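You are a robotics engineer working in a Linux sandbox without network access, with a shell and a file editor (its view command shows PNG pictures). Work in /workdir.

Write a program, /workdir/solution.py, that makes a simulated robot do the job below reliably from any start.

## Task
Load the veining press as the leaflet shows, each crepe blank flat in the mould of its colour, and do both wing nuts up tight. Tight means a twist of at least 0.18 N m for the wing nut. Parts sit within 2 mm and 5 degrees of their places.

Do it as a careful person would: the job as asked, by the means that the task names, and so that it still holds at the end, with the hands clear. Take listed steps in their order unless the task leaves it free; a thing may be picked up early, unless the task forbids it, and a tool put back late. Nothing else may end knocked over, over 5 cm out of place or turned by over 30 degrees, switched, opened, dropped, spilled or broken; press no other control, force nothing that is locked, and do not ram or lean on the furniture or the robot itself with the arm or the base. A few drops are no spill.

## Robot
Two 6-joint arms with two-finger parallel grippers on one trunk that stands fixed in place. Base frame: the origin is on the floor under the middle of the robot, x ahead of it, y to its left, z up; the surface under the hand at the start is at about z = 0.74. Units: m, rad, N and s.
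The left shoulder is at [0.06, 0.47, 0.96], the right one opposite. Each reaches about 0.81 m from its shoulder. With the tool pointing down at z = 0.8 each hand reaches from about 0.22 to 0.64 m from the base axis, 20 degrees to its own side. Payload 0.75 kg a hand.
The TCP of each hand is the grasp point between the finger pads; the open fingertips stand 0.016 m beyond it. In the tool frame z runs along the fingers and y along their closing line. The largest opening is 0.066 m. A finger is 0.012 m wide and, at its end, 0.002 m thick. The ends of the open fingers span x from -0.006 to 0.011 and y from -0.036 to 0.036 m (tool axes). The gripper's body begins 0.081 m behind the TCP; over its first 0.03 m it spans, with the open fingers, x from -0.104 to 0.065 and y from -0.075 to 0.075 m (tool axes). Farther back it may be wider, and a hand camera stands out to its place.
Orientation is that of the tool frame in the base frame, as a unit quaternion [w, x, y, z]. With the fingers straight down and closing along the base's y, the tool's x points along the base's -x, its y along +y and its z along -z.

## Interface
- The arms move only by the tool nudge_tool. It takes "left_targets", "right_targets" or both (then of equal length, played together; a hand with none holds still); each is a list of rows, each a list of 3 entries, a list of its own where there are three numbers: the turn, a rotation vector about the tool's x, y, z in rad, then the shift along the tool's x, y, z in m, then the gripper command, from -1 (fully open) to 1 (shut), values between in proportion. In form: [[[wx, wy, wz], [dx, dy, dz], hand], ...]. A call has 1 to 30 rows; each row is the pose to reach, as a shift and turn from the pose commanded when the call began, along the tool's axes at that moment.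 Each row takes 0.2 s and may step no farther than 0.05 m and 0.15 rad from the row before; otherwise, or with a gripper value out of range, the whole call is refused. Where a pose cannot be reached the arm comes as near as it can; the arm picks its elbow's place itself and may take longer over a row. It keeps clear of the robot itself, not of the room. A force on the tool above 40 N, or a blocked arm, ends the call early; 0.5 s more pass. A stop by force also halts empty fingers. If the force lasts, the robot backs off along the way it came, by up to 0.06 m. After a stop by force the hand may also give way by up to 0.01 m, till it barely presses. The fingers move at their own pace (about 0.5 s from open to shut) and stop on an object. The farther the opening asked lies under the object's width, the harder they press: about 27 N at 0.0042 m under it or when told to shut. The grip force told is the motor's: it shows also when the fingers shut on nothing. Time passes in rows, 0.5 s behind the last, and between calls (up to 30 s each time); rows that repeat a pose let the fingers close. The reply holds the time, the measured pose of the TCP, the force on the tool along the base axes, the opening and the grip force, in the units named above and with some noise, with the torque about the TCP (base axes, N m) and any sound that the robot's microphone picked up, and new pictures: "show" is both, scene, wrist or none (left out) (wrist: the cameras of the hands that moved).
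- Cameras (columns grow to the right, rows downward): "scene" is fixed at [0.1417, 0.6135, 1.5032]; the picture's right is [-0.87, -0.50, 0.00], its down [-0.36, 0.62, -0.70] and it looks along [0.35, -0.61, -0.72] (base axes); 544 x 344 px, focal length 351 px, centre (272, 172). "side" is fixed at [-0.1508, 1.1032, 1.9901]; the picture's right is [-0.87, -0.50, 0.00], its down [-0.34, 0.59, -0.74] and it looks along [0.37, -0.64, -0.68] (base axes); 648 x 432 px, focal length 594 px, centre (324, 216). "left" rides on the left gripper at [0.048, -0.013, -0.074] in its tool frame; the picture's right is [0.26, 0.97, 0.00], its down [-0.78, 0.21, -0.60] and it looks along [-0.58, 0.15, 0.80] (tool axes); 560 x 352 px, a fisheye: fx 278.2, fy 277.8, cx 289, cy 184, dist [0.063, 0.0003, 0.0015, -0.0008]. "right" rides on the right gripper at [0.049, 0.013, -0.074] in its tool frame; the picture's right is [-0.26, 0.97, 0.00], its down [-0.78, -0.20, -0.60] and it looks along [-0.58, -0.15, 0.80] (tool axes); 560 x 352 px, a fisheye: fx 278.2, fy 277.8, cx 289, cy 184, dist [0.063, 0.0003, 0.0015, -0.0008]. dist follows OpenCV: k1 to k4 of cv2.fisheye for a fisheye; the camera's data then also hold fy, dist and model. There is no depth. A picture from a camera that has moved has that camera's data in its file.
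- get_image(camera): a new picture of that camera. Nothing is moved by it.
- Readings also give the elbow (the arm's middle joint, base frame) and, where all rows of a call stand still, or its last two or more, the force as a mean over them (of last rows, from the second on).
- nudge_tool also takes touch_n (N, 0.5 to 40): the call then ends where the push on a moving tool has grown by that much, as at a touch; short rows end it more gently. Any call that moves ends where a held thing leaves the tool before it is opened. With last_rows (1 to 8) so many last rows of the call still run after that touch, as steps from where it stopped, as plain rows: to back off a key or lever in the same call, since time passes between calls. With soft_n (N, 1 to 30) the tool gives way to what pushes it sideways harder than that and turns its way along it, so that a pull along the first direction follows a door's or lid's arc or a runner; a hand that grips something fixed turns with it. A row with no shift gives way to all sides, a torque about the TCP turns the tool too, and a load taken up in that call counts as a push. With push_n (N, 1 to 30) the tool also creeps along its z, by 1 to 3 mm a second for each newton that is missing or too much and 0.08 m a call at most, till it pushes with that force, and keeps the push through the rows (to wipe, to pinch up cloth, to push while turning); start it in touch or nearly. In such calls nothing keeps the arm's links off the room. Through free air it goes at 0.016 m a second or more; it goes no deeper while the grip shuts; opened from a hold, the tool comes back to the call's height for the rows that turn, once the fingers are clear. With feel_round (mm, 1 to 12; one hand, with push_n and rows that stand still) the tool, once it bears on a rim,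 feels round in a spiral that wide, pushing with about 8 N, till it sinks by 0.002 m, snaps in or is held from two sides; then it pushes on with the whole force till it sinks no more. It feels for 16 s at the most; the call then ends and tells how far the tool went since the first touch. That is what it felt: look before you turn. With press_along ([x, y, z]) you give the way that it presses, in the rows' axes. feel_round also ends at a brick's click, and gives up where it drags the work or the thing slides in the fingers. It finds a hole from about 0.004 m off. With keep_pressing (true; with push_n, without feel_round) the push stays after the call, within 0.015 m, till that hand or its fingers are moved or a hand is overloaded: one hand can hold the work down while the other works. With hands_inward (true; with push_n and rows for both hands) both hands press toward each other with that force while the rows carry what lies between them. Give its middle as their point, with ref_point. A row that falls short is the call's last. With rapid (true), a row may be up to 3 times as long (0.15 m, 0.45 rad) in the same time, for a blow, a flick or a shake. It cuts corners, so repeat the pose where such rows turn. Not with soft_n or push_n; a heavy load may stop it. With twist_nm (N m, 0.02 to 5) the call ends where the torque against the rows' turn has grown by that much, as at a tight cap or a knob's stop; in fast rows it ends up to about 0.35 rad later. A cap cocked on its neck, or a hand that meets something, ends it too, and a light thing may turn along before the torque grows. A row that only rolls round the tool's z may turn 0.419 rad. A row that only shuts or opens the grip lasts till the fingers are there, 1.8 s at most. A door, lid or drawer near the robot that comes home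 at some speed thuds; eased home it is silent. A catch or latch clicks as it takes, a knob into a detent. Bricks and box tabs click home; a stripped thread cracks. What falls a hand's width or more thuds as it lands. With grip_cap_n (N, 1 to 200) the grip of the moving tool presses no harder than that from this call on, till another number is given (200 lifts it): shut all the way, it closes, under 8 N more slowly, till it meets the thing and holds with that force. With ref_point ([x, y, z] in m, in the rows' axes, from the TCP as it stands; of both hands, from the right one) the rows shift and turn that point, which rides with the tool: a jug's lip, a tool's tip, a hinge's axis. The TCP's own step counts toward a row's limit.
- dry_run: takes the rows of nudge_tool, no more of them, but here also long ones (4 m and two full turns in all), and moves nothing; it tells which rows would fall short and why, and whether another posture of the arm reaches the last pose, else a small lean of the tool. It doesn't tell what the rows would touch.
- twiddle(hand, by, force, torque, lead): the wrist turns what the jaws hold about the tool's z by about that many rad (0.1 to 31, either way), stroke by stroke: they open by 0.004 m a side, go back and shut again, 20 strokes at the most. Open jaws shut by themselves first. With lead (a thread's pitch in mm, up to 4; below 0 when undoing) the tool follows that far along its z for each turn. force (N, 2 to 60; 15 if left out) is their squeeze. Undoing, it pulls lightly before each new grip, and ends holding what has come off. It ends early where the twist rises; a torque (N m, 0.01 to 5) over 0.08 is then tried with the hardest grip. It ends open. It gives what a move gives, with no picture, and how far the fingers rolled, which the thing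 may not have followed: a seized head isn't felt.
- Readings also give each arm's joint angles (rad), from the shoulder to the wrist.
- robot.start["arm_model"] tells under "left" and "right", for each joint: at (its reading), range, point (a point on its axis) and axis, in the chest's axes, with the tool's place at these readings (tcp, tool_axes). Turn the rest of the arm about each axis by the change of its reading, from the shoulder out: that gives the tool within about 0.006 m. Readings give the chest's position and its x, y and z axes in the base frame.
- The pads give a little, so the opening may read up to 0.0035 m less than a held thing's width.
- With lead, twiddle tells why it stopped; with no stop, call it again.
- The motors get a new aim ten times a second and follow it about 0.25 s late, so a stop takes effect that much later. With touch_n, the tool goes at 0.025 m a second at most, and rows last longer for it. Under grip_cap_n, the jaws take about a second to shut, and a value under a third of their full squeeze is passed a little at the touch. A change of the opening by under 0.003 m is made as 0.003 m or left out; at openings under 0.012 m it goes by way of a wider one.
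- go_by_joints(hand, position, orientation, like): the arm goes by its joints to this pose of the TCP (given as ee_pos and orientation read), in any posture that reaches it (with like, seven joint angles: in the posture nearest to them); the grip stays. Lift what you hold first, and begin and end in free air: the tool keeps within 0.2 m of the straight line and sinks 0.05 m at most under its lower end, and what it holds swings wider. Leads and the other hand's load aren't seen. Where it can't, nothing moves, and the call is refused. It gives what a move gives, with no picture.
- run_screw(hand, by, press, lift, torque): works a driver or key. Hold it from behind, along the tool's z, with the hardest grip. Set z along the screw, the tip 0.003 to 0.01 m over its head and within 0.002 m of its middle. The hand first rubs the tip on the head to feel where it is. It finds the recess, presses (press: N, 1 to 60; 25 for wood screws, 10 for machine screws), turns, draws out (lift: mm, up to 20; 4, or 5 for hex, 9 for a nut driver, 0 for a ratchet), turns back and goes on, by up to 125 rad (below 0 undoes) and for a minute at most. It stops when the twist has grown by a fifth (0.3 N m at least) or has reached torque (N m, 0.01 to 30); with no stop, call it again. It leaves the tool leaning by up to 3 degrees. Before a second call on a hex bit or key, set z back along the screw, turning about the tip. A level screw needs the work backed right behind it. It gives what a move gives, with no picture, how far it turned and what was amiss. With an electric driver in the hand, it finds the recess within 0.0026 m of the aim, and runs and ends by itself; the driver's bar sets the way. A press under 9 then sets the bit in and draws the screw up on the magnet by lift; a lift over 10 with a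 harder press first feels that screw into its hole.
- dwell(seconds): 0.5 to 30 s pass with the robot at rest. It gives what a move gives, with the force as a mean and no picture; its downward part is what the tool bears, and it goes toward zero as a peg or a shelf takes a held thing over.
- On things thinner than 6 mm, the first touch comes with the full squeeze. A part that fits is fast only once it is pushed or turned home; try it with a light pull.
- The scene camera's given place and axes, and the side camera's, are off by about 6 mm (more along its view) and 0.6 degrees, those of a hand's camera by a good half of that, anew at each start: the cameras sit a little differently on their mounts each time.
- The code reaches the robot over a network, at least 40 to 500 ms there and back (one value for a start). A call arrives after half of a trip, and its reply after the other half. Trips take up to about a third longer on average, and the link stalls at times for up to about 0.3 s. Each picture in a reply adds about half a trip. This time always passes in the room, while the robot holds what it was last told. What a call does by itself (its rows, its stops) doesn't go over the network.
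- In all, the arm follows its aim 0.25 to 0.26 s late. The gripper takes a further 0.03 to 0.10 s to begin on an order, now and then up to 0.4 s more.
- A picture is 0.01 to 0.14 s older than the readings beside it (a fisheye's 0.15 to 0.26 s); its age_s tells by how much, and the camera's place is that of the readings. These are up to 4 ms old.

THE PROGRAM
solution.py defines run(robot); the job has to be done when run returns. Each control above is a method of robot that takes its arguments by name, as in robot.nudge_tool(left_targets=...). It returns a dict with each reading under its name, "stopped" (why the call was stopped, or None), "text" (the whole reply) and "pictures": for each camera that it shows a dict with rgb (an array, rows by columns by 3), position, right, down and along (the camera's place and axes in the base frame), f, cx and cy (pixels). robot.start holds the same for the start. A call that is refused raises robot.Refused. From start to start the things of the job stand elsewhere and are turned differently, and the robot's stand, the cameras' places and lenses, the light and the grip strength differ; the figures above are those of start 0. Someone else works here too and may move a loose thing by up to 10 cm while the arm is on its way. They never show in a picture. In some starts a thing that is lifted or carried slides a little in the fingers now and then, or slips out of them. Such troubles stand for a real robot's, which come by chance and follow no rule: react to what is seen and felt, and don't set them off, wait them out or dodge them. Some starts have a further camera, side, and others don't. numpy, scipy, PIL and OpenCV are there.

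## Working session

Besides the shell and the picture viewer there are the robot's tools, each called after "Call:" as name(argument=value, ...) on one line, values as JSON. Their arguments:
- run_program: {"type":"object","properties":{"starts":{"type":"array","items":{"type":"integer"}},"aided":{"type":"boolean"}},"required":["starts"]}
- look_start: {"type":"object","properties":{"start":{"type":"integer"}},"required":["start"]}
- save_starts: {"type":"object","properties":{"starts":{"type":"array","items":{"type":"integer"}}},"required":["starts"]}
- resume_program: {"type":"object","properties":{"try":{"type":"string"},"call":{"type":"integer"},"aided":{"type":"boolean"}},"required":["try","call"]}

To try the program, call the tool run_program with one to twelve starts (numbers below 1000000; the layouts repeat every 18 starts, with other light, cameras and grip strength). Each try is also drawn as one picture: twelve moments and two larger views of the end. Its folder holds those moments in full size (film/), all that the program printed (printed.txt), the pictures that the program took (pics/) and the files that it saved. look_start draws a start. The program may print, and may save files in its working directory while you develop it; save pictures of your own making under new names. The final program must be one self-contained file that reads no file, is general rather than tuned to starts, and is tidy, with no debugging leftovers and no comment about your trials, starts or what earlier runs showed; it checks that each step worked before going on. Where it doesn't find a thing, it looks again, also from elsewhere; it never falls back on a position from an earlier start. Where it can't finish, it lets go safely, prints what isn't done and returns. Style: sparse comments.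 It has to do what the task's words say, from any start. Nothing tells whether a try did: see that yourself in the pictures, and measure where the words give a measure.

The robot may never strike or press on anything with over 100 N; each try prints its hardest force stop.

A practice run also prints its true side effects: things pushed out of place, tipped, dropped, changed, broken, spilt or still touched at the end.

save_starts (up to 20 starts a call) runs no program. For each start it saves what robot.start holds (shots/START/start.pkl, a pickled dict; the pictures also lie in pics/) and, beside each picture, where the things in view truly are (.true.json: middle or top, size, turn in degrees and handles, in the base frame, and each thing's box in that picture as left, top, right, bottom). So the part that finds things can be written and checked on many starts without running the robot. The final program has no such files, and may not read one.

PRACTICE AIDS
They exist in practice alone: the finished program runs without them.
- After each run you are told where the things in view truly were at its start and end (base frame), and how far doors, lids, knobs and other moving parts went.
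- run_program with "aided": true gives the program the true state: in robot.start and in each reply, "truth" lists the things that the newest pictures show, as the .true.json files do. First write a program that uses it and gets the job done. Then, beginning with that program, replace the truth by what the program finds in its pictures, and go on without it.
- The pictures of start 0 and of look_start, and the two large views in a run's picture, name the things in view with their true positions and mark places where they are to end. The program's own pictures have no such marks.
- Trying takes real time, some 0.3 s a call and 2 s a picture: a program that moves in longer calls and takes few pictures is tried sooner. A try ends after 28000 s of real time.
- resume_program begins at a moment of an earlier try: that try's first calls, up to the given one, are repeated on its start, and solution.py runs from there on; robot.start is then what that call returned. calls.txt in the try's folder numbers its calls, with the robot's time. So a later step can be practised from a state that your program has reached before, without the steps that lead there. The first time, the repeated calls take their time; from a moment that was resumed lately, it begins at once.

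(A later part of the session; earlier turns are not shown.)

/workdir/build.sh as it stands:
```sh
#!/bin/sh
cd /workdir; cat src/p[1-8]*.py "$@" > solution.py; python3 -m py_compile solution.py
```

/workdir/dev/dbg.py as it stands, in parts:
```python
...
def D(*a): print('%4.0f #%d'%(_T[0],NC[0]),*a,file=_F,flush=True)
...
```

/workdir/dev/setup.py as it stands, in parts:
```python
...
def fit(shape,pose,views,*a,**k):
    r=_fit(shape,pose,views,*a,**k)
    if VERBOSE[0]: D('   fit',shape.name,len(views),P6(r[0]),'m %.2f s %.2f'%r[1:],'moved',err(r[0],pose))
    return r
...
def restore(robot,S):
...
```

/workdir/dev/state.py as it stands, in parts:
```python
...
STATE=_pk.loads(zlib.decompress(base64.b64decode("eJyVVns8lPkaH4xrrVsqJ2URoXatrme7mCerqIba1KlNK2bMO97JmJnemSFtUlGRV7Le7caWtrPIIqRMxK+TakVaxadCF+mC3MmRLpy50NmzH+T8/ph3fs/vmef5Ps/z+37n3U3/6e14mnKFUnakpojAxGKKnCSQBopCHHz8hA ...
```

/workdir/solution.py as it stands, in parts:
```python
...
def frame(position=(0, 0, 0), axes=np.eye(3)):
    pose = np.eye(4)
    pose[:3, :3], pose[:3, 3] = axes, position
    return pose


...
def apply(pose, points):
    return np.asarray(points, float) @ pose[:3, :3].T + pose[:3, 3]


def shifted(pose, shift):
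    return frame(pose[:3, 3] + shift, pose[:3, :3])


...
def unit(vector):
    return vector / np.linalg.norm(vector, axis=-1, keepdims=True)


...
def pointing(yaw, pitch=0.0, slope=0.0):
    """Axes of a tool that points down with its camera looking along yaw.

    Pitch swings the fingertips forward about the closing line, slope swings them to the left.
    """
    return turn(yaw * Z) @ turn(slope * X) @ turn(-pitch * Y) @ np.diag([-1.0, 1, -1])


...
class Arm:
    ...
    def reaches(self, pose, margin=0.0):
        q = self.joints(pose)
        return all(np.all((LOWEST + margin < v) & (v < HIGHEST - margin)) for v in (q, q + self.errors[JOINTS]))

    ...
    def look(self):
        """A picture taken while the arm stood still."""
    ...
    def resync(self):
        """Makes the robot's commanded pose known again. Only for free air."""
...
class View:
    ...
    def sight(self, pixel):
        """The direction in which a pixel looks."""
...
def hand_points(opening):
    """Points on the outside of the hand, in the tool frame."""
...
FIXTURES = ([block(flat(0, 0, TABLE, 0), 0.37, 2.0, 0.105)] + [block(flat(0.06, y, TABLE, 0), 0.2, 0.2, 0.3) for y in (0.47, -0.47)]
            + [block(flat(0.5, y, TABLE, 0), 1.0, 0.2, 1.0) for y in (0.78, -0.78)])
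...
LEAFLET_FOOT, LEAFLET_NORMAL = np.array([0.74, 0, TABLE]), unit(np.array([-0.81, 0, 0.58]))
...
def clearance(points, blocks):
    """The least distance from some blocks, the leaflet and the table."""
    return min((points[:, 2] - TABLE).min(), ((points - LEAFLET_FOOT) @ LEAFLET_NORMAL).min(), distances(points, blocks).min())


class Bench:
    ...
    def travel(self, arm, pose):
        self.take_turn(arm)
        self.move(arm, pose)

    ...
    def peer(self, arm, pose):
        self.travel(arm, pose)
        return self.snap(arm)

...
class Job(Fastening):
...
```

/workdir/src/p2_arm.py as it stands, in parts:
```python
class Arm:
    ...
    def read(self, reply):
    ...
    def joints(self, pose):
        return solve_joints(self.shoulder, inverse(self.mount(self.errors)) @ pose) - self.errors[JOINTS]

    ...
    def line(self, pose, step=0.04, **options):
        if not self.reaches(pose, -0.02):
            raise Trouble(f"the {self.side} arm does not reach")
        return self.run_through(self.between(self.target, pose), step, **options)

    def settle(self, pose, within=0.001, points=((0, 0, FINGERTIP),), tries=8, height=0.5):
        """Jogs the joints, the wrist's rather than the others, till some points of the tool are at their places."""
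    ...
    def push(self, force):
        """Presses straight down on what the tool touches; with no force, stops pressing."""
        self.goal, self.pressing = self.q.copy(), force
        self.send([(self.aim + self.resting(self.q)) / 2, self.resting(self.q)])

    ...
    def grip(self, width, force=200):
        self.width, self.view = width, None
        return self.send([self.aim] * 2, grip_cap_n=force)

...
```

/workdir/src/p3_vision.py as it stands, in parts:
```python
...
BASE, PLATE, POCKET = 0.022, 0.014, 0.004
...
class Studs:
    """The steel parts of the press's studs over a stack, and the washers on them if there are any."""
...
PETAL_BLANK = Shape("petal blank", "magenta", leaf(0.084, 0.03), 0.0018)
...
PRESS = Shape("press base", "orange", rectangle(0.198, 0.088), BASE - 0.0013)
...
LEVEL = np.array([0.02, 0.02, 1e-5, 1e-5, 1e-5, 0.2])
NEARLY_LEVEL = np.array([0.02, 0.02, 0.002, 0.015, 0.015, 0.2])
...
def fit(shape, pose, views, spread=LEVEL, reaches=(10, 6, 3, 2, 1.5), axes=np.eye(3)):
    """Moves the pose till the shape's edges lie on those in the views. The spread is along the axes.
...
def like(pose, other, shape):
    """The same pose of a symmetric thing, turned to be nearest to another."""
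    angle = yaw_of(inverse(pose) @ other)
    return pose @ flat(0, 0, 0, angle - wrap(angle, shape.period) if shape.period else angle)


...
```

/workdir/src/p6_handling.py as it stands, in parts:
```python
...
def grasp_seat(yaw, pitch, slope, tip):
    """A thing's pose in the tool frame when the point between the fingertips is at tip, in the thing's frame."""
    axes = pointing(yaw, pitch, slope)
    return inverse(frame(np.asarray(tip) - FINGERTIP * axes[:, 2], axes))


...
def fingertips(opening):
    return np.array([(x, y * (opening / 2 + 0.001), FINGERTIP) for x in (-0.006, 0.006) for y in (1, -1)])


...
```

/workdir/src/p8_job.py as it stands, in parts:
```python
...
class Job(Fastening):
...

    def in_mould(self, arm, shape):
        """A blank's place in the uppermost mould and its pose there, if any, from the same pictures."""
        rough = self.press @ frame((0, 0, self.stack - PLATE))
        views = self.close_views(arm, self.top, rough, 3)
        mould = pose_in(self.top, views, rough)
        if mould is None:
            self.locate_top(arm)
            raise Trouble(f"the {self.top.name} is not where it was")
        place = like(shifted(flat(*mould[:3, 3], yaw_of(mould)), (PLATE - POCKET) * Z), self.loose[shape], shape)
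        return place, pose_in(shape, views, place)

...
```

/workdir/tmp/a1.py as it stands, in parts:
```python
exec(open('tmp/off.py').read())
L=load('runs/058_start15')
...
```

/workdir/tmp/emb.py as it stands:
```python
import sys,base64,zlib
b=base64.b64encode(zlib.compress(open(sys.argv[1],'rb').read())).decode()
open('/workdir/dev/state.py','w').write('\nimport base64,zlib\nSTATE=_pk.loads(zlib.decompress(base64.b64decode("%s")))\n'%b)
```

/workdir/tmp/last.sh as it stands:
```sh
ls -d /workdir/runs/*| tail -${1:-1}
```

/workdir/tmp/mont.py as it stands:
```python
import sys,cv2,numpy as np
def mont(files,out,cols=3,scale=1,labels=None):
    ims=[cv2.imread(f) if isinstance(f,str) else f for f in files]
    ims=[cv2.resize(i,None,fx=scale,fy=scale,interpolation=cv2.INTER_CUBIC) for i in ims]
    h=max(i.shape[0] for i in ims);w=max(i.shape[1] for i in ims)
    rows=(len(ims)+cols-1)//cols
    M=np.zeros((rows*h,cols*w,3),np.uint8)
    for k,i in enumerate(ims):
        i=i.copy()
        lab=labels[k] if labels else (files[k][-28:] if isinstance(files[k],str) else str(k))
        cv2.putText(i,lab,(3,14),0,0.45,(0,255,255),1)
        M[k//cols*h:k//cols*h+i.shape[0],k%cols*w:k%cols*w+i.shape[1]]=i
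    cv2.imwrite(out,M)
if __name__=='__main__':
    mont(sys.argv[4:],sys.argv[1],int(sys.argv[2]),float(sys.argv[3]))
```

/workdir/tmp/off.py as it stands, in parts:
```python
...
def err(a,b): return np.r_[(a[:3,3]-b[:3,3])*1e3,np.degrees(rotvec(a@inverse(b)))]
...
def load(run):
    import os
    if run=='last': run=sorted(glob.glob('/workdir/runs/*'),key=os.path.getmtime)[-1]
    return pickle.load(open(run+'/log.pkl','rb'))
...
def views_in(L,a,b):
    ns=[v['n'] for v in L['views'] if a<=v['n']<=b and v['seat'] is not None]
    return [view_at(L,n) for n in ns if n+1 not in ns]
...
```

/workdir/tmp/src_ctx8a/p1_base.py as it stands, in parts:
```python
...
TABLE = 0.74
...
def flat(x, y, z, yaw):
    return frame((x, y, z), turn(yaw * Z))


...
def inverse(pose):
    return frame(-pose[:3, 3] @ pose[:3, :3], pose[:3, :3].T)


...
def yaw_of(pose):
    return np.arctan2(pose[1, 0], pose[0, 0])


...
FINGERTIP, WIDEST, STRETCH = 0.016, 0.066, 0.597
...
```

```bash
cd /workdir; cp solution.py tmp/sol_dev.py; cat > dev/e38.py <<'E'
@guarded
def run(robot):
    J=Job(robot)
    for a in J.arms: a.resync()
    arm=J.right;J.peer(arm,frame((0.36,-0.28,1.0),pointing(0)))
    k=0
    for y in (-0.07,0.0,0.07):
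      for h in (0.05,0.13):
        target=LEAFLET_FOOT+np.array([0.58,0,0.81])*h+[0,y,0]
        cam=arm.seat
        best=None
        for yaw in np.arange(-0.2,0.8,0.05):
            for pitch in np.arange(0.6,1.5,0.05):
                ax=pointing(yaw,pitch);sight=ax@cam[:3,:3]@unit(np.array([0,-0.3,1]))
                pose=frame(target-0.16*sight-ax@cam[:3,3],ax)
                c=clearance(apply(pose,hand_points(0.066)),FIXTURES)
                if arm.reaches(pose,0.03) and c>0.03 and (best is None or sight@-LEAFLET_NORMAL>best[0]): best=(sight@-LEAFLET_NORMAL,pose)
        if best:
            J.travel(arm,shifted(best[1],0.03*Z));v=arm.look();cv2.imwrite('lf%d.png'%k,np.asarray(arm.reply['pictures']['right']['rgb'],np.uint8)[...,::-1]);k+=1
E
./build.sh dev/dbg.py dev/setup.py dev/e38.py
```

```text
(no output)
```

Call:
run_program(starts=[3], aided=true)

```text
start 3: the program ran to its end; ended at 15 s after 8 calls; force stops 0; side effects: none; picture: runs/061_start3/film.png
truly, at the start (base frame, m): veining press base middle [0.501, -0.02, 0.788], turned -9.0 degrees; leaf mould middle [0.571, 0.293, 0.773], turned -73.0 degrees; wired leaf blank middle [0.687, -0.331, 0.767], turned -92.0 degrees; petal mould middle [0.426, 0.248, 0.773], turned -73.0 degrees; wired petal blank middle [0.622, -0.329, 0.767], turned -92.0 degrees; cover mould middle [0.644, 0.316, 0.773], turned -73.0 degrees; pressure plate middle [0.499, 0.27, 0.773], turned -73.0 degrees; thick washer middle [0.489, -0.265, 0.767], turned -92.0 degrees; thick washer middle [0.486, -0.385, 0.767], turned -92.0 degrees; wing nut middle [0.619, -0.454, 0.748], turned 7.0 degrees; wing nut middle [0.556, -0.352, 0.766], turned -143.0 degrees; blank board middle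 [0.587, -0.328, 0.755], turned -92.0 degrees; blue linen napkin middle [0.527, -0.61, 0.76], its own corners [[0.514, -0.612, 0.741], [0.455, -0.666, 0.741], [0.544, -0.642, 0.787], [0.643, -0.587, 0.741]], 16% lying open; mould board middle [0.535, 0.282, 0.753], turned -73.0 degrees
truly, at the end (base frame, m): veining press base middle [0.501, -0.02, 0.788], turned -9.0 degrees; leaf mould middle [0.571, 0.293, 0.773], turned -73.0 degrees; wired leaf blank middle [0.687, -0.331, 0.767], turned -92.0 degrees; petal mould middle [0.426, 0.248, 0.773], turned -73.0 degrees; wired petal blank middle [0.622, -0.329, 0.767], turned -92.0 degrees; cover mould middle [0.644, 0.316, 0.773], turned -73.0 degrees; pressure plate middle [0.499, 0.27, 0.773], turned -73.0 degrees; thick washer middle [0.489, -0.265, 0.767], turned -92.0 degrees; thick washer middle [0.486, -0.385, 0.767], turned -92.0 degrees; wing nut middle [0.619, -0.454, 0.748], turned 7.0 degrees; wing nut middle [0.556, -0.352, 0.766], turned -143.0 degrees; veining press leaflet middle [0.833, 0.035, 0.873], turned -89.0 degrees; blank board middle [0.587, -0.328, 0.755], turned -92.0 degrees; mould board middle [0.535, 0.282, 0.753], turned -73.0 degrees; yellow t-shirt middle [0.568, 0.568, 0.775], its own corners (two of the hem, then the upper outer ends) [[0.628, 0.593, 0.741], [0.578, 0.546, 0.741], [0.464, 0.58, 0.742], [0.544, 0.608, 0.741]], the middle of its top edge [0.553, 0.589, 0.817], 17% lying open
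```

```bash
cd /workdir; cp tmp/sol_dev.py solution.py; ls runs/061_start3; python3 tmp/mont.py tmp/a1.png 1 2.2 $(ls runs/061_start3/lf*.png | sed -n '1p;$p')
```

```text
calls.txt
dbg.txt
film
film.png
lf0.png
log.pkl
pics
printed.txt
solution.py
```

View /workdir/tmp/a1.png

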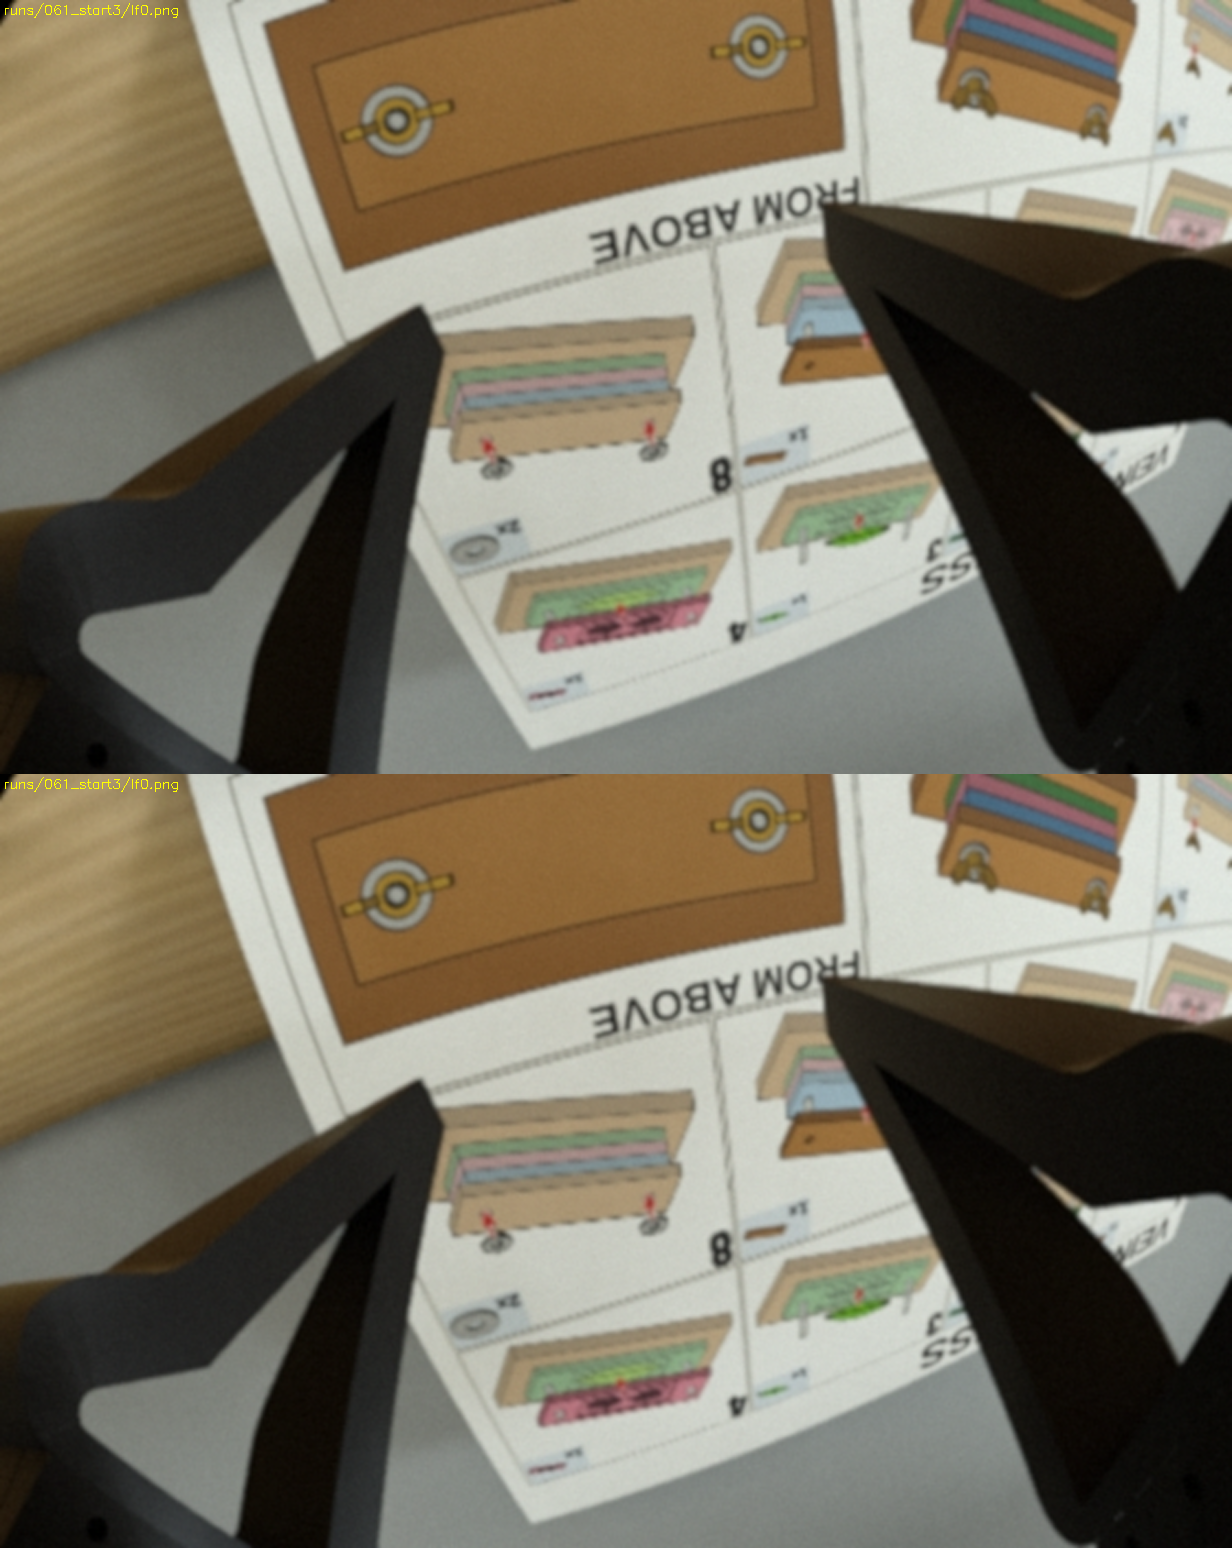

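```bash
cd /workdir; cat > tmp/offs.py <<'E'
import sys,glob,ast,numpy as np
np.set_printoptions(precision=1,suppress=True,linewidth=200)
A={}
for r in sorted(sum([glob.glob('/workdir/runs/%s_*/dbg.txt'%p) for p in sys.argv[1:]],[])):
    T=[ast.literal_eval(l[l.index('['):]) for l in open(r) if "TRUTH [('vein" in l]
    if len(T)<3: continue
    def rel(t,a,b):
        d={x[0]:x for x in t}
        if a not in d or b not in d: return np.full(2,np.nan)
        y=np.radians((d['veining pres'][2]+90)%180-90);v=np.subtract(d[a][1],d[b][1])[:2]
        return np.array([v@[np.cos(y),np.sin(y)],v@[-np.sin(y),np.cos(y)]])
    B='veining pres'
    row=dict(lm0=rel(T[0],'leaf mould',B),lm=rel(T[-1],'leaf mould',B),pm0=rel(T[1],'petal mould',B),pm=rel(T[-1],'petal mould',B),lbB=rel(T[-1],'wired leaf b',B),pbB=rel(T[-1],'wired petal ',B),lbM=rel(T[-1],'wired leaf b','leaf mould'),pbM=rel(T[-1],'wired petal ','petal mould'),cov=rel(T[-1],'cover mould',B),pp=rel(T[-1],'pressure pla',B))
    print(r.split('/')[-2].ljust(12),' '.join('%s %4.1f %4.1f'%(k,*v) for k,v in row.items()))
    for k,v in row.items(): A.setdefault(k,[]).append(v)
for k,v in A.items(): print(k,'mean',np.nanmean(v,0),'rms',np.sqrt(np.maximum(np.nanmean(np.square(v),0)-1/6,0)))
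E
python3 tmp/offs.py 058 059 060
```

```text
058_start10  lm0  0.0  0.0 lm  0.5 -0.9 pm0 -1.4  0.3 pm -0.9 -0.5 lbB  1.0 -1.7 pbB -0.5  0.9 lbM  0.5 -0.9 pbM  0.3  1.4 cov -1.4  0.3 pp  1.4 -0.3
058_start14  lm0 -0.3  0.9 lm  0.0  0.0 pm0 -0.3  0.9 pm -0.3  0.9 lbB -0.3  0.9 pbB  0.6  1.3 lbM -0.3  0.9 pbM  0.9  0.3 cov  0.3 -0.9 pp  0.3 -0.9
058_start4   lm0 -1.1  0.9 lm -1.0 -0.1 pm0 -0.9 -1.1 pm -0.9 -1.1 lbB  0.0  0.0 pbB  0.1 -1.0 lbM  1.0  0.1 pbM  1.0  0.1 cov -1.1  0.9 pp -1.1  0.9
058_start5   lm0 -0.6  0.8 lm -2.0  1.0 pm0 -0.6  0.8 pm -1.4  0.2 lbB -1.2  1.6 pbB -0.6  0.8 lbM  0.8  0.6 pbM  0.8  0.6 cov -1.4  0.2 pp -0.8 -0.6
058_start9   lm0  0.0  0.0 lm  0.0  0.0 pm0  0.0  0.0 pm  0.0  0.0 lbB -0.2  1.0 pbB -1.2  0.7 lbM -0.2  1.0 pbM -1.2  0.7 cov  0.0  0.0 pp  0.0  0.0
059_start15  lm0  0.7  1.2 lm  0.0  0.0 pm0 -0.3  1.0 pm -1.3  0.6 lbB  1.0  0.3 pbB  0.0  0.0 lbM  1.0  0.3 pbM  1.3 -0.6 cov  0.3 -1.0 pp  0.0  0.0
059_start6   lm0  0.0  0.0 lm  0.0  0.0 pm0 -1.3  0.6 pm -0.3  1.0 lbB  1.0  0.3 pbB -0.3  1.0 lbM  1.0  0.3 pbM  0.0  0.0 cov  0.0  0.0 pp  0.0  0.0
060_start11  lm0  0.9  0.5 lm  0.9  0.5 pm0 -0.5  0.9 pm -0.5  0.9 lbB  0.0  0.0 pbB -0.9 -0.5 lbM -0.9 -0.5 pbM -0.4 -1.4 cov -0.5  0.9 pp  1.4 -0.4
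060_start12  lm0 -0.3  1.0 lm -0.9 -0.3 pm0 -0.3  1.0 pm -0.9 -0.3 lbB -0.9 -0.3 pbB -0.9 -0.3 lbM  0.0  0.0 pbM  0.0  0.0 cov  0.3 -0.9 pp  0.3 -0.9
060_start16  lm0  0.0  0.0 lm  0.9  0.5 pm0  0.0  0.0 pm  0.9  0.5 lbB -0.5  0.9 pbB  0.4  1.4 lbM -1.4  0.4 pbM -0.5  0.9 cov  0.9  0.5 pp  0.0  0.0
060_start2   lm0  1.0  0.1 lm  0.0  0.0 pm0  0.0  0.0 pm  0.0  0.0 lbB  1.0  0.1 pbB -1.0 -0.1 lbM  1.0  0.1 pbM -1.0 -0.1 cov -0.1  1.0 pp  0.1 -1.0
060_start7   lm0 -1.0  0.1 lm  0.0 -1.0 pm0 -0.1 -1.0 pm  0.0 -1.0 lbB  0.0  0.0 pbB -1.0 -2.0 lbM  0.0  1.0 pbM -1.0 -1.0 cov  0.0  0.0 pp  0.0 -1.0
060_start8   lm0 -1.0 -0.2 lm -1.0 -0.3 pm0 -0.7 -1.2 pm -0.7 -1.2 lbB -1.0 -0.3 pbB -0.7 -1.2 lbM  0.0  0.0 pbM  0.0  0.0 cov -1.2  0.7 pp -0.7 -1.2
lm0 mean [-0.1  0.4] rms [0.5 0.5]
lm mean [-0.2 -0. ] rms [0.7 0.3]
pm0 mean [-0.5  0.2] rms [0.5 0.7]
pm mean [-0.5 -0. ] rms [0.6 0.6]
lbB mean [-0.   0.2] rms [0.6 0.7]
pbB mean [-0.5  0.1] rms [0.6 0.9]
lbM mean [0.2 0.3] rms [0.6 0.4]
pbM mean [0.  0.1] rms [0.7 0.6]
cov mean [-0.3  0.1] rms [0.7 0.5]
pp mean [ 0.1 -0.4] rms [0.6 0.6]
```

```bash
cd /workdir; cat > tmp/a2.py <<'E'
exec(open('tmp/off.py').read())
import re,ast
for r in sorted(glob.glob('runs/060_*'))+['runs/058_start4','runs/058_start10','runs/058_start5']:
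    L=load(r);lines=open(r+'/dbg.txt').read().split('\n')
    for i,l in enumerate(lines):
        if ' in_mould ' not in l: continue
        n=int(l.split('#')[1].split()[0]);x,y,z,_,yaw=l.split('(')[1].split()[:5]
        place=flat(float(x)/1e3,float(y)/1e3,float(z)/1e3,np.radians(float(yaw)));stack=0.036 if float(z)<780 else 0.05
        vs=views_in(L,n-8,n)[-3:]
        press=flat(*place[:2,3],TABLE,yaw_of(place))
        p,m,s=fit(Studs(stack),press,vs,LEVEL,(6,4,2,1.5))
        p2,m2,s2=fit(PRESS,press,vs,NEARLY_LEVEL,(6,4,2,1.5))
        singles=[err(press,fit(Studs(stack),press,[a,b],LEVEL,(6,4,2,1.5))[0])[:2] for a,b in itertools.combinations(vs,2)]
        T=[ast.literal_eval(k[k.index('['):]) for k in lines[i:] if "TRUTH [('vein" in k][0]
        print(r[5:],n,'studs',err(press,p)[[0,1,5]],'m %.2f s %.2f'%(m,s),'sd',np.std(singles,0),'base',err(press,p2)[:2],'%.2f'%m2,'truth',np.subtract(T[1][1],T[0][1])[:2],'blank',l[l.index('['):][:13])
E
python3 tmp/a2.py
```

```text
060_start11 301 studs [ 0.55 -0.25 -0.19] m 0.97 s 0.91 sd [0.08 0.03] base [ 0.45 -0.52] 0.81 truth [1. 0.] blank [ 0.78 -0.32 
060_start11 401 studs [-0.61  0.49 -0.42] m 0.97 s 1.00 sd [0.19 0.18] base [-0.43  0.1 ] 0.80 truth [0. 1.] blank [ 0.14  0.19 
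060_start12 297 studs [-0.35  0.62  0.13] m 0.95 s 1.00 sd [0.03 0.02] base [-0.08  0.37] 0.86 truth [0. 1.] blank [-0.39 -0.25 
060_start12 382 studs [-0.64  0.81  0.01] m 0.95 s 0.91 sd [0.13 0.06] base [-0.16  1.01] 0.73 truth [0. 1.] blank [ 0.04 -0.4  
060_start16 332 studs [ 0.37  0.15 -0.13] m 0.91 s 1.00 sd [0.05 0.11] base [ 0.67 -0.53] 0.86 truth [0. 0.] blank [ 1.   -0.08 
060_start16 414 studs [0.53 0.12 0.01] m 0.96 s 1.00 sd [0.01 0.05] base [ 0.34 -0.54] 0.67 truth [0. 0.] blank [ 0.4  -0.02 
060_start2 306 studs [ 0.54 -0.29  0.03] m 0.97 s 1.00 sd [0.25 0.07] base [ 0.51 -0.42] 0.79 truth [1. 0.] blank [-0.17  0.01 
060_start2 406 studs [-0.32  0.13  0.16] m 0.95 s 1.00 sd [0.05 0.02] base [0.07 0.9 ] 0.73 truth [0. 0.] blank [-0.7  -0.76 
060_start7 351 studs [-0.55 -0.22  0.2 ] m 0.98 s 0.90 sd [0.1  0.06] base [-0.21 -0.7 ] 0.80 truth [-1.  0.] blank [-0.13  0.22 
060_start7 443 studs [-0.2  -0.44  0.14] m 1.00 s 1.00 sd [0.04 0.05] base [ 0.  -0.2] 0.70 truth [ 0. -1.] blank [-0.68  1.19 
060_start7 463 studs [-0.03 -0.72  0.22] m 0.90 s 0.70 sd [0.14 0.12] base [ 0.49 -0.7 ] 0.68 truth [ 0. -1.] blank [-0.14  1.64 
060_start7 482 studs [-0.14 -0.34  0.02] m 0.96 s 0.96 sd [0.08 0.01] base [-0.35 -0.4 ] 0.58 truth [ 0. -1.] blank [-0.01 -1.76 
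060_start7 503 studs [-0.07 -0.59  0.24] m 0.89 s 0.86 sd [0.21 0.08] base [ 0.5  -1.29] 0.65 truth [ 0. -1.] blank [-0.45 -3.03 
060_start7 525 studs [-0.27 -0.52  0.27] m 0.97 s 0.79 sd [0.04 0.09] base [ 0.3  -1.33] 0.64 truth [ 0. -1.] blank [ 0.45  1.84 
060_start7 546 studs [-0.24 -0.78  0.43] m 0.98 s 0.90 sd [0.09 0.08] base [ 0.18 -0.27] 0.68 truth [ 0. -1.] blank [1.25 1.91 0.
060_start7 568 studs [-0.16 -0.76  0.2 ] m 0.95 s 0.83 sd [0.07 0.09] base [0.06 0.16] 0.61 truth [ 0. -1.] blank [-1.   -1.07 
060_start7 589 studs [-0.24 -0.73  0.18] m 0.99 s 0.71 sd [0.02 0.05] base [ 0.27 -0.92] 0.73 truth [ 0. -1.] blank [-0.37 -0.96 
060_start8 311 studs [-0.39  0.04 -0.13] m 0.99 s 0.91 sd [0.03 0.02] base [-0.01  0.43] 0.77 truth [-1.  0.] blank [ 0.02  0.3  
060_start8 400 studs [-0.82 -0.39 -0.18] m 0.96 s 1.00 sd [0.14 0.2 ] base [-1.01  0.53] 0.70 truth [-1. -1.] blank [-1.35  1.78 
060_start8 422 studs [-0.86 -0.77 -0.04] m 0.95 s 1.00 sd [0.11 0.18] base [-0.49  0.1 ] 0.73 truth [-1. -1.] blank [ 0.4  -0.22 
058_start4 318 studs [-0.64  0.15 -0.  ] m 0.96 s 1.00 sd [0.04 0.03] base [-0.43  0.11] 0.85 truth [-1.  1.] blank [-0.03 -0.03 
058_start4 410 studs [-0.85 -0.81  0.05] m 0.96 s 1.00 sd [0.08 0.06] base [-0.8   0.26] 0.79 truth [-1. -1.] blank [-0.45  1.12 
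058_start4 433 studs [-0.85 -0.71 -0.  ] m 0.95 s 0.96 sd [0.07 0.16] base [-0.33 -0.56] 0.58 truth [-1. -1.] blank [ 0.02  0.07 
058_start10 357 studs [ 0.54 -0.9  -0.06] m 0.99 s 1.00 sd [0.04 0.04] base [ 0.59 -0.6 ] 0.77 truth [0. 0.] blank [-0.88 -0.73 
058_start10 377 studs [ 0.39 -0.81 -0.02] m 1.00 s 1.00 sd [0.06 0.01] base [ 0.6  -0.86] 0.81 truth [0. 0.] blank [-0.42 -0.94 
058_start10 456 studs [-0.17  0.57 -0.2 ] m 0.93 s 1.00 sd [0.07 0.05] base [-0.09  0.33] 0.67 truth [-1.  1.] blank [-0.48 -0.7  
058_start5 289 studs [-0.09  1.07 -0.12] m 0.94 s 1.00 sd [0.09 0.12] base [-0.07  0.74] 0.78 truth [0. 1.] blank [ 0.07 -0.31 
058_start5 390 studs [ 0.09  0.83 -0.14] m 0.88 s 0.98 sd [0.04 0.05] base [0.24 0.77] 0.69 truth [0. 1.] blank [ 0.42  0.05 
```

```bash
cd /workdir; python3 tmp/emb.py runs/060_start7/stack_plate_petal_mould.pkl; cat > dev/e39.py <<'E'
@guarded
def run(robot):
    J=restore(robot,STATE);arm=J.right;arm.resync();shape=PETAL_BLANK
    J.loose[shape]=J.press@frame((0,0,J.stack-POCKET))
    place,pose=J.in_mould(arm,shape)
    level = flat(*pose[:3, 3], yaw_of(pose))
    seats = [grasp_seat(yaw, 0, 0, shape.height * Z) for yaw in (np.pi / 2, -np.pi / 2)]
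    seat = min(seats, key=lambda seat: abs(arm.joints(level @ inverse(seat))[5]))
    touch = level @ inverse(seat)
    arm.grip(0.036);J.travel(arm, shifted(touch, 0.07 * Z));arm.line(shifted(touch, 0.004 * Z))
    cur=[level]
    def see(tag):
        v=arm.look();p,m,s=fit(shape,cur[0],[v],np.array([0.003, 0.003, 1e-5, 0.003, 0.003, 0.03]),(8,5,3,2,1.5));cur[0]=flat(*p[:2,3],level[2,3],yaw_of(p))
        pm,mm,sm=fit(J.top,flat(*place[:2,3],TABLE+J.stack-PLATE,yaw_of(place)),[v],np.array([0.003,0.003,1e-5,1e-5,1e-5,0.03]),(8,5,3,2,1.5))
        D('  %-8s'%tag,'blank',err(p,place)[[0,1,5]],'%.2f %.2f'%(m,s),'mould',err(like(pm,place,shape),place)[[0,1,5]],'%.2f %.2f'%(mm,sm),'tip',(apply(arm.pose,(0,0,FINGERTIP))-place[:3,3])*1e3,'F',arm.reply['right_contact_force'])
    for k,(dx,dy) in enumerate([(0.7,-1.2),(0,1.0),(0,-1.5),(1,0),(-1,1),(0,-0.7)]):
        touch=cur[0]@inverse(seat)
        arm.settle(shifted(touch, 0.003 * Z), 0.001, tries=3);D('want',dx,dy);see('above')
        arm.line(touch, 0.003);see('touch')
        arm.push(4);see('pushed')
        goal=shifted(arm.pose,(dx/1e3,dy/1e3,0))
        r=arm.settle(goal, 0.0004, fingertips(0.036)[:2], 6, 0.3);see('slid %.1f'%(r*1e3))
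        arm.push(0);see('eased')
        arm.line(shifted(arm.pose, 0.005 * Z), 0.003);see('lifted')
E
./build.sh dev/dbg.py dev/setup.py dev/state.py dev/e39.py
```

```text
(no output)
```

Call:
resume_program(try="060_start7", call=444, aided=true)

```text
start 7: the program ran to its end; ended at 1062 s after 5 calls; force stops 0; side effects: none; picture: runs/062_start7/film.png
truly, at the start (base frame, m): veining press base middle [0.591, 0.035, 0.788], turned -55.0 degrees; leaf mould middle [0.567, 0.282, 0.773], turned -84.0 degrees; wired leaf blank middle [0.691, -0.347, 0.767], turned -90.0 degrees; petal mould middle [0.416, 0.266, 0.773], turned -84.0 degrees; wired petal blank middle [0.626, -0.347, 0.767], turned -90.0 degrees; cover mould middle [0.643, 0.29, 0.773], turned -84.0 degrees; pressure plate middle [0.492, 0.274, 0.773], turned -84.0 degrees; thick washer middle [0.491, -0.287, 0.767], turned -90.0 degrees; thick washer middle [0.491, -0.407, 0.767], turned -90.0 degrees; wing nut middle [0.608, -0.166, 0.748], turned -178.0 degrees; wing nut middle [0.511, -0.357, 0.766], turned 68.0 degrees; blank board middle [0.591, -0.347, 0.755], turned -90.0 degrees; mould board middle [0.529, 0.278, 0.753], turned -84.0 degrees; blue linen napkin middle [0.527, -0.61, 0.76], its own corners [[0.514, -0.612, 0.741], [0.455, -0.666, 0.741], [0.544, -0.642, 0.787], [0.643, -0.587, 0.741]], 16% lying open
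truly, at the end (base frame, m): veining press base middle [0.311, -0.043, 0.788], turned -176.0 degrees; leaf mould middle [0.31, -0.043, 0.769], turned -176.0 degrees; wired leaf blank middle [0.31, -0.043, 0.773], turned 4.0 degrees; petal mould middle [0.311, -0.044, 0.783], turned -176.0 degrees; wired petal blank middle [0.311, -0.043, 0.787], turned 4.0 degrees; cover mould middle [0.643, 0.29, 0.773], turned -84.0 degrees; pressure plate middle [0.492, 0.274, 0.773], turned -84.0 degrees; thick washer middle [0.451, -0.291, 0.767], turned -95.0 degrees; thick washer middle [0.44, -0.411, 0.767], turned -95.0 degrees; wing nut middle [0.608, -0.166, 0.748], turned -178.0 degrees; wing nut middle [0.466, -0.361, 0.766], turned 63.0 degrees
```

```bash
cd /workdir; cat $(sh tmp/last.sh)/dbg.txt | cut -c10-170
```

```text
 STOP left ['left hand out of reach, approached as far as the arm can: row 14 (row 14: joint 6 at its end (1 is at the shoulder); short by 0.007 m and 0.035 rad)
raceback (most recent call last):
olution.py", line 2098, in run
f(robot)
~^^^^^^^
olution.py", line 2210, in run
,pose=J.in_mould(arm,shape)
      ~~~~~~~~~~^^^^^^^^^^^
olution.py", line 2177, in _i
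,pose=_im(self,arm,shape);D('in_mould',P6(place),None if pose is None else err(inverse(place)@like(pose,place,shape),np.eye(4)));return place,pose
      ~~~^^^^^^^^^^^^^^^^
olution.py", line 1954, in in_mould
 = self.close_views(arm, self.top, rough, 3)
olution.py", line 1173, in close_views
n self.views_of(arm, apply(pose, shape.rims[::5, :3]), (0.12 + 0.3 * size, 0.15 + 0.6 * size), count)
  ~~~~~~~~~~~~~^^^^^^^^^^^^^^^^^^^^^^^^^^^^^^^^^^^^^^^^^^^^^^^^^^^^^^^^^^^^^^^^^^^^^^^^^^^^^^^^^^^^^^
olution.py", line 1168, in views_of
.append(self.peer(arm, max(options, key=merit)[1]))
        ~~~~~~~~~^^^^^^^^^^^^^^^^^^^^^^^^^^^^^^^^^
olution.py", line 1135, in peer
travel(arm, pose)
~~~~~~^^^^^^^^^^^
olution.py", line 1084, in travel
take_turn(arm)
~~~~~~~~~^^^^^
olution.py", line 1076, in take_turn
park(self.other(arm))
~~~~^^^^^^^^^^^^^^^^^
olution.py", line 1080, in park
move(arm, frame((0.33, 0.41 * arm.sign, 1.0), pointing(0)))
~~~~^^^^^^^^^^^^^^^^^^^^^^^^^^^^^^^^^^^^^^^^^^^^^^^^^^^^^^^
olution.py", line 1098, in move
 Trouble(f"the {arm.side} arm was stopped on its way")
>.Trouble: the left arm was stopped on its way

pu 0 MB 104
```

```bash
cd /workdir; sed -i 's/arm.resync();shape=PETAL_BLANK/arm.resync();J.parked={J.left};shape=PETAL_BLANK/' dev/e39.py; ./build.sh dev/dbg.py dev/setup.py dev/state.py dev/e39.py
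```

```text
(no output)
```

Call:
resume_program(try="060_start7", call=444, aided=true)

```text
start 7: the program ran to its end; ended at 1204 s after 113 calls; force stops 0; side effects: none; picture: runs/063_start7/film.png
truly, at the start (base frame, m): veining press base middle [0.591, 0.035, 0.788], turned -55.0 degrees; leaf mould middle [0.567, 0.282, 0.773], turned -84.0 degrees; wired leaf blank middle [0.691, -0.347, 0.767], turned -90.0 degrees; petal mould middle [0.416, 0.266, 0.773], turned -84.0 degrees; wired petal blank middle [0.626, -0.347, 0.767], turned -90.0 degrees; cover mould middle [0.643, 0.29, 0.773], turned -84.0 degrees; pressure plate middle [0.492, 0.274, 0.773], turned -84.0 degrees; thick washer middle [0.491, -0.287, 0.767], turned -90.0 degrees; thick washer middle [0.491, -0.407, 0.767], turned -90.0 degrees; wing nut middle [0.608, -0.166, 0.748], turned -178.0 degrees; wing nut middle [0.511, -0.357, 0.766], turned 68.0 degrees; blank board middle [0.591, -0.347, 0.755], turned -90.0 degrees; mould board middle [0.529, 0.278, 0.753], turned -84.0 degrees; blue linen napkin middle [0.527, -0.61, 0.76], its own corners [[0.514, -0.612, 0.741], [0.455, -0.666, 0.741], [0.544, -0.642, 0.787], [0.643, -0.587, 0.741]], 16% lying open
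truly, at the end (base frame, m): veining press base middle [0.311, -0.043, 0.788], turned -176.0 degrees; leaf mould middle [0.31, -0.043, 0.769], turned -176.0 degrees; petal mould middle [0.311, -0.044, 0.783], turned -176.0 degrees; wired petal blank middle [0.31, -0.045, 0.787], turned 4.0 degrees; cover mould middle [0.643, 0.29, 0.773], turned -84.0 degrees; pressure plate middle [0.492, 0.274, 0.773], turned -84.0 degrees; thick washer middle [0.451, -0.291, 0.767], turned -95.0 degrees; thick washer middle [0.44, -0.411, 0.767], turned -95.0 degrees; wing nut middle [0.608, -0.166, 0.748], turned -178.0 degrees; wing nut middle [0.466, -0.361, 0.766], turned 63.0 degrees; mould board middle [0.529, 0.278, 0.753], turned -84.0 degrees; yellow t-shirt middle [0.568, 0.568, 0.775], its own corners (two of the hem, then the upper outer ends) [[0.628, 0.593, 0.741], [0.578, 0.546, 0.741], [0.464, 0.58, 0.742], [0.544, 0.608, 0.741]], the middle of its top edge [0.553, 0.589, 0.817], 17% lying open; blank board middle [0.545, -0.361, 0.755], turned -95.0 degrees
```

```bash
cd /workdir; cat $(sh tmp/last.sh)/dbg.txt | cut -c10-170 | head -60
```

```text
in_mould (306.1 -42.6 786.0 yaw 4.4 tilt 0.0 roll 0) [0.81 1.17 0.77 0.84 0.63 0.08]
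want 0.7 -1.2
  above    blank [-0.13  1.17  0.13] 0.63 0.73 mould [-0.21  0.09  0.06] 0.75 0.73 tip [0.8  0.7  6.54] F [0.6, -0.1, 0.0]
  touch    blank [0.   1.19 0.43] 0.55 0.71 mould [-0.08  0.06  0.03] 0.78 0.74 tip [-0.35  1.61  3.52] F [-0.9, -0.7, -0.2]
  pushed   blank [-0.2   1.13  0.31] 0.68 0.68 mould [-0.38  0.04  0.03] 0.81 0.74 tip [-0.64  1.18  3.16] F [1.0, -0.4, -0.2]
  slid 0.3 blank [-0.27  0.06 -0.04] 0.58 0.68 mould [-0.23  0.21  0.08] 0.78 0.74 tip [-0.27  0.03  3.33] F [-0.9, -0.6, 0.8]
  eased    blank [-0.58 -0.56 -0.51] 0.65 0.61 mould [-0.26  0.22  0.06] 0.80 0.74 tip [-0.15  0.16  3.53] F [-0.2, -0.2, -0.1]
  lifted   blank [-0.35 -0.78 -0.28] 0.60 0.71 mould [-0.09 -0.04  0.06] 0.80 0.74 tip [-1.07 -2.    6.75] F [-0.3, -0.8, -0.6]
want 0 1.0
  above    blank [-0.08 -0.6   0.24] 0.62 0.71 mould [-0.13  0.07  0.1 ] 0.79 0.74 tip [-0.64 -1.15  6.92] F [-0.7, -0.8, -0.4]
  touch    blank [ 0.02 -0.54 -0.11] 0.53 0.77 mould [-0.37  0.12  0.09] 0.84 0.74 tip [-0.77  1.15  3.55] F [1.5, 1.7, -0.5]
  pushed   blank [ 0.42 -1.01 -0.07] 0.57 0.75 mould [-0.41  0.07  0.13] 0.82 0.74 tip [-0.42  0.68  3.43] F [0.2, -0.6, 0.2]
  slid 0.2 blank [ 0.44 -0.07 -0.1 ] 0.59 0.73 mould [-0.2   0.04  0.1 ] 0.78 0.73 tip [-0.32  1.6   3.6 ] F [-1.0, -0.5, 0.7]
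  eased    blank [ 0.54  0.01 -0.15] 0.51 0.62 mould [-0.15 -0.08  0.14] 0.80 0.73 tip [-0.18  1.69  3.7 ] F [1.5, 0.8, -0.4]
  lifted   blank [ 0.57  0.11 -0.14] 0.50 0.75 mould [-0.37 -0.04  0.09] 0.81 0.74 tip [-0.7   0.66  6.94] F [0.8, 0.3, 0.0]
want 0 -1.5
  above    blank [ 0.63  0.22 -0.29] 0.62 0.70 mould [0.   0.08 0.1 ] 0.80 0.74 tip [-0.2  -0.08  6.07] F [-0.9, -2.2, -0.7]
  touch    blank [ 0.69  0.64 -0.22] 0.58 0.77 mould [-0.38  0.2   0.08] 0.74 0.74 tip [-0.59  1.79  3.65] F [-0.1, 0.0, 0.0]
  pushed   blank [ 0.56  0.39 -0.8 ] 0.57 0.71 mould [-0.13  0.05  0.06] 0.80 0.74 tip [-0.32  1.21  3.45] F [-0.1, 0.1, 1.2]
  slid 0.4 blank [ 1.13 -0.75 -0.91] 0.61 0.73 mould [-0.23  0.    0.05] 0.77 0.74 tip [-0.24  0.08  3.33] F [0.1, 0.6, 1.4]
  eased    blank [ 1.22 -1.17 -0.67] 0.60 0.75 mould [-0.16  0.15 -0.02] 0.82 0.74 tip [-0.24 -0.11  3.49] F [-1.3, -0.6, 0.4]
  lifted   blank [ 1.03 -1.39 -0.13] 0.55 0.79 mould [-0.23 -0.05  0.09] 0.81 0.74 tip [-1.06 -0.04  6.62] F [0.6, 1.2, -1.3]
want 1 0
  above    blank [ 1.23 -1.38  0.13] 0.62 0.71 mould [-0.3  -0.11  0.07] 0.81 0.72 tip [ 0.51 -1.37  6.15] F [0.4, -0.5, -0.7]
  touch    blank [ 1.34 -1.46  0.05] 0.57 0.75 mould [-0.19 -0.17  0.01] 0.82 0.73 tip [0.17 0.96 4.9 ] F [0.0, 0.5, 1.0]
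  pushed   blank [ 1.17 -1.5  -0.17] 0.63 0.77 mould [-0.25 -0.15 -0.01] 0.76 0.73 tip [0.36 1.48 4.7 ] F [-0.1, 0.8, 0.6]
  slid 0.3 blank [ 1.32 -1.26  0.15] 0.62 0.71 mould [-0.27  0.04  0.04] 0.74 0.74 tip [1.13 1.56 4.19] F [-1.1, -1.2, 0.3]
  eased    blank [ 1.27 -1.34  0.19] 0.63 0.73 mould [-0.3  -0.04  0.1 ] 0.76 0.74 tip [1.21 1.53 4.49] F [-0.1, -0.8, 0.4]
  lifted   blank [ 1.2  -1.15 -0.16] 0.64 0.75 mould [-0.2   0.13  0.06] 0.76 0.74 tip [0.45 0.2  7.14] F [-0.5, -1.3, 0.5]
want -1 1
  above    blank [ 1.08 -1.37  0.05] 0.59 0.73 mould [-0.19 -0.05  0.04] 0.76 0.72 tip [ 1.98 -0.82  5.68] F [0.7, 1.2, 0.7]
  touch    blank [ 1.15 -1.07  0.24] 0.59 0.73 mould [-0.15  0.18  0.1 ] 0.78 0.74 tip [-0.46  1.59  3.73] F [1.1, 2.3, -0.8]
  pushed   blank [ 1.28 -1.45  0.03] 0.59 0.73 mould [-0.33  0.    0.07] 0.82 0.73 tip [0.09 1.31 3.45] F [-0.1, 0.3, 0.3]
  slid 0.8 blank [-0.43 -2.04  0.11] 0.56 0.77 mould [-0.08 -0.01  0.12] 0.81 0.74 tip [-1.15  1.74  3.32] F [-1.0, -1.9, 0.6]
  eased    blank [-0.69 -2.16 -0.01] 0.57 0.79 mould [-0.11 -0.01  0.1 ] 0.81 0.74 tip [-0.98  1.86  3.5 ] F [0.3, -0.1, -0.9]
  lifted   blank [-0.71 -1.99  0.11] 0.60 0.77 mould [-0.2   0.06  0.16] 0.81 0.73 tip [-2.42  2.07  5.32] F [-0.2, 1.1, 0.0]
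want 0 -0.7
  above    blank [-0.71 -1.98  0.03] 0.65 0.71 mould [0.09 0.15 0.05] 0.79 0.72 tip [-0.4  -2.18  6.07] F [-1.4, -1.4, 0.2]
  touch    blank [-0.42 -1.5   0.13] 0.60 0.75 mould [-0.29 -0.19  0.03] 0.81 0.74 tip [-0.47  0.86  3.28] F [1.7, 2.5, 1.9]
   pushed   blank [-0.63 -1.84  0.11] 0.60 0.75 mould [-0.21 -0.15  0.05] 0.79 0.74 tip [-0.6   0.53  3.38] F [-1.3, -1.6, 0.4]
   slid 0.4 blank [-0.68 -1.78  0.05] 0.65 0.71 mould [-0.31  0.14  0.01] 0.80 0.74 tip [-0.51 -0.31  3.42] F [-1.3, -1.9, 0.6]
   eased    blank [-0.6  -1.73  0.2 ] 0.68 0.71 mould [-0.23  0.17  0.07] 0.79 0.74 tip [-0.14  0.02  3.49] F [0.0, -0.5, -0.2]
   lifted   blank [-0.46 -1.84  0.28] 0.64 0.75 mould [-0.18  0.08  0.1 ] 0.82 0.74 tip [-0.01 -0.22  6.52] F [0.5, 0.0, -0.4]
 cpu 4 MB 134
```

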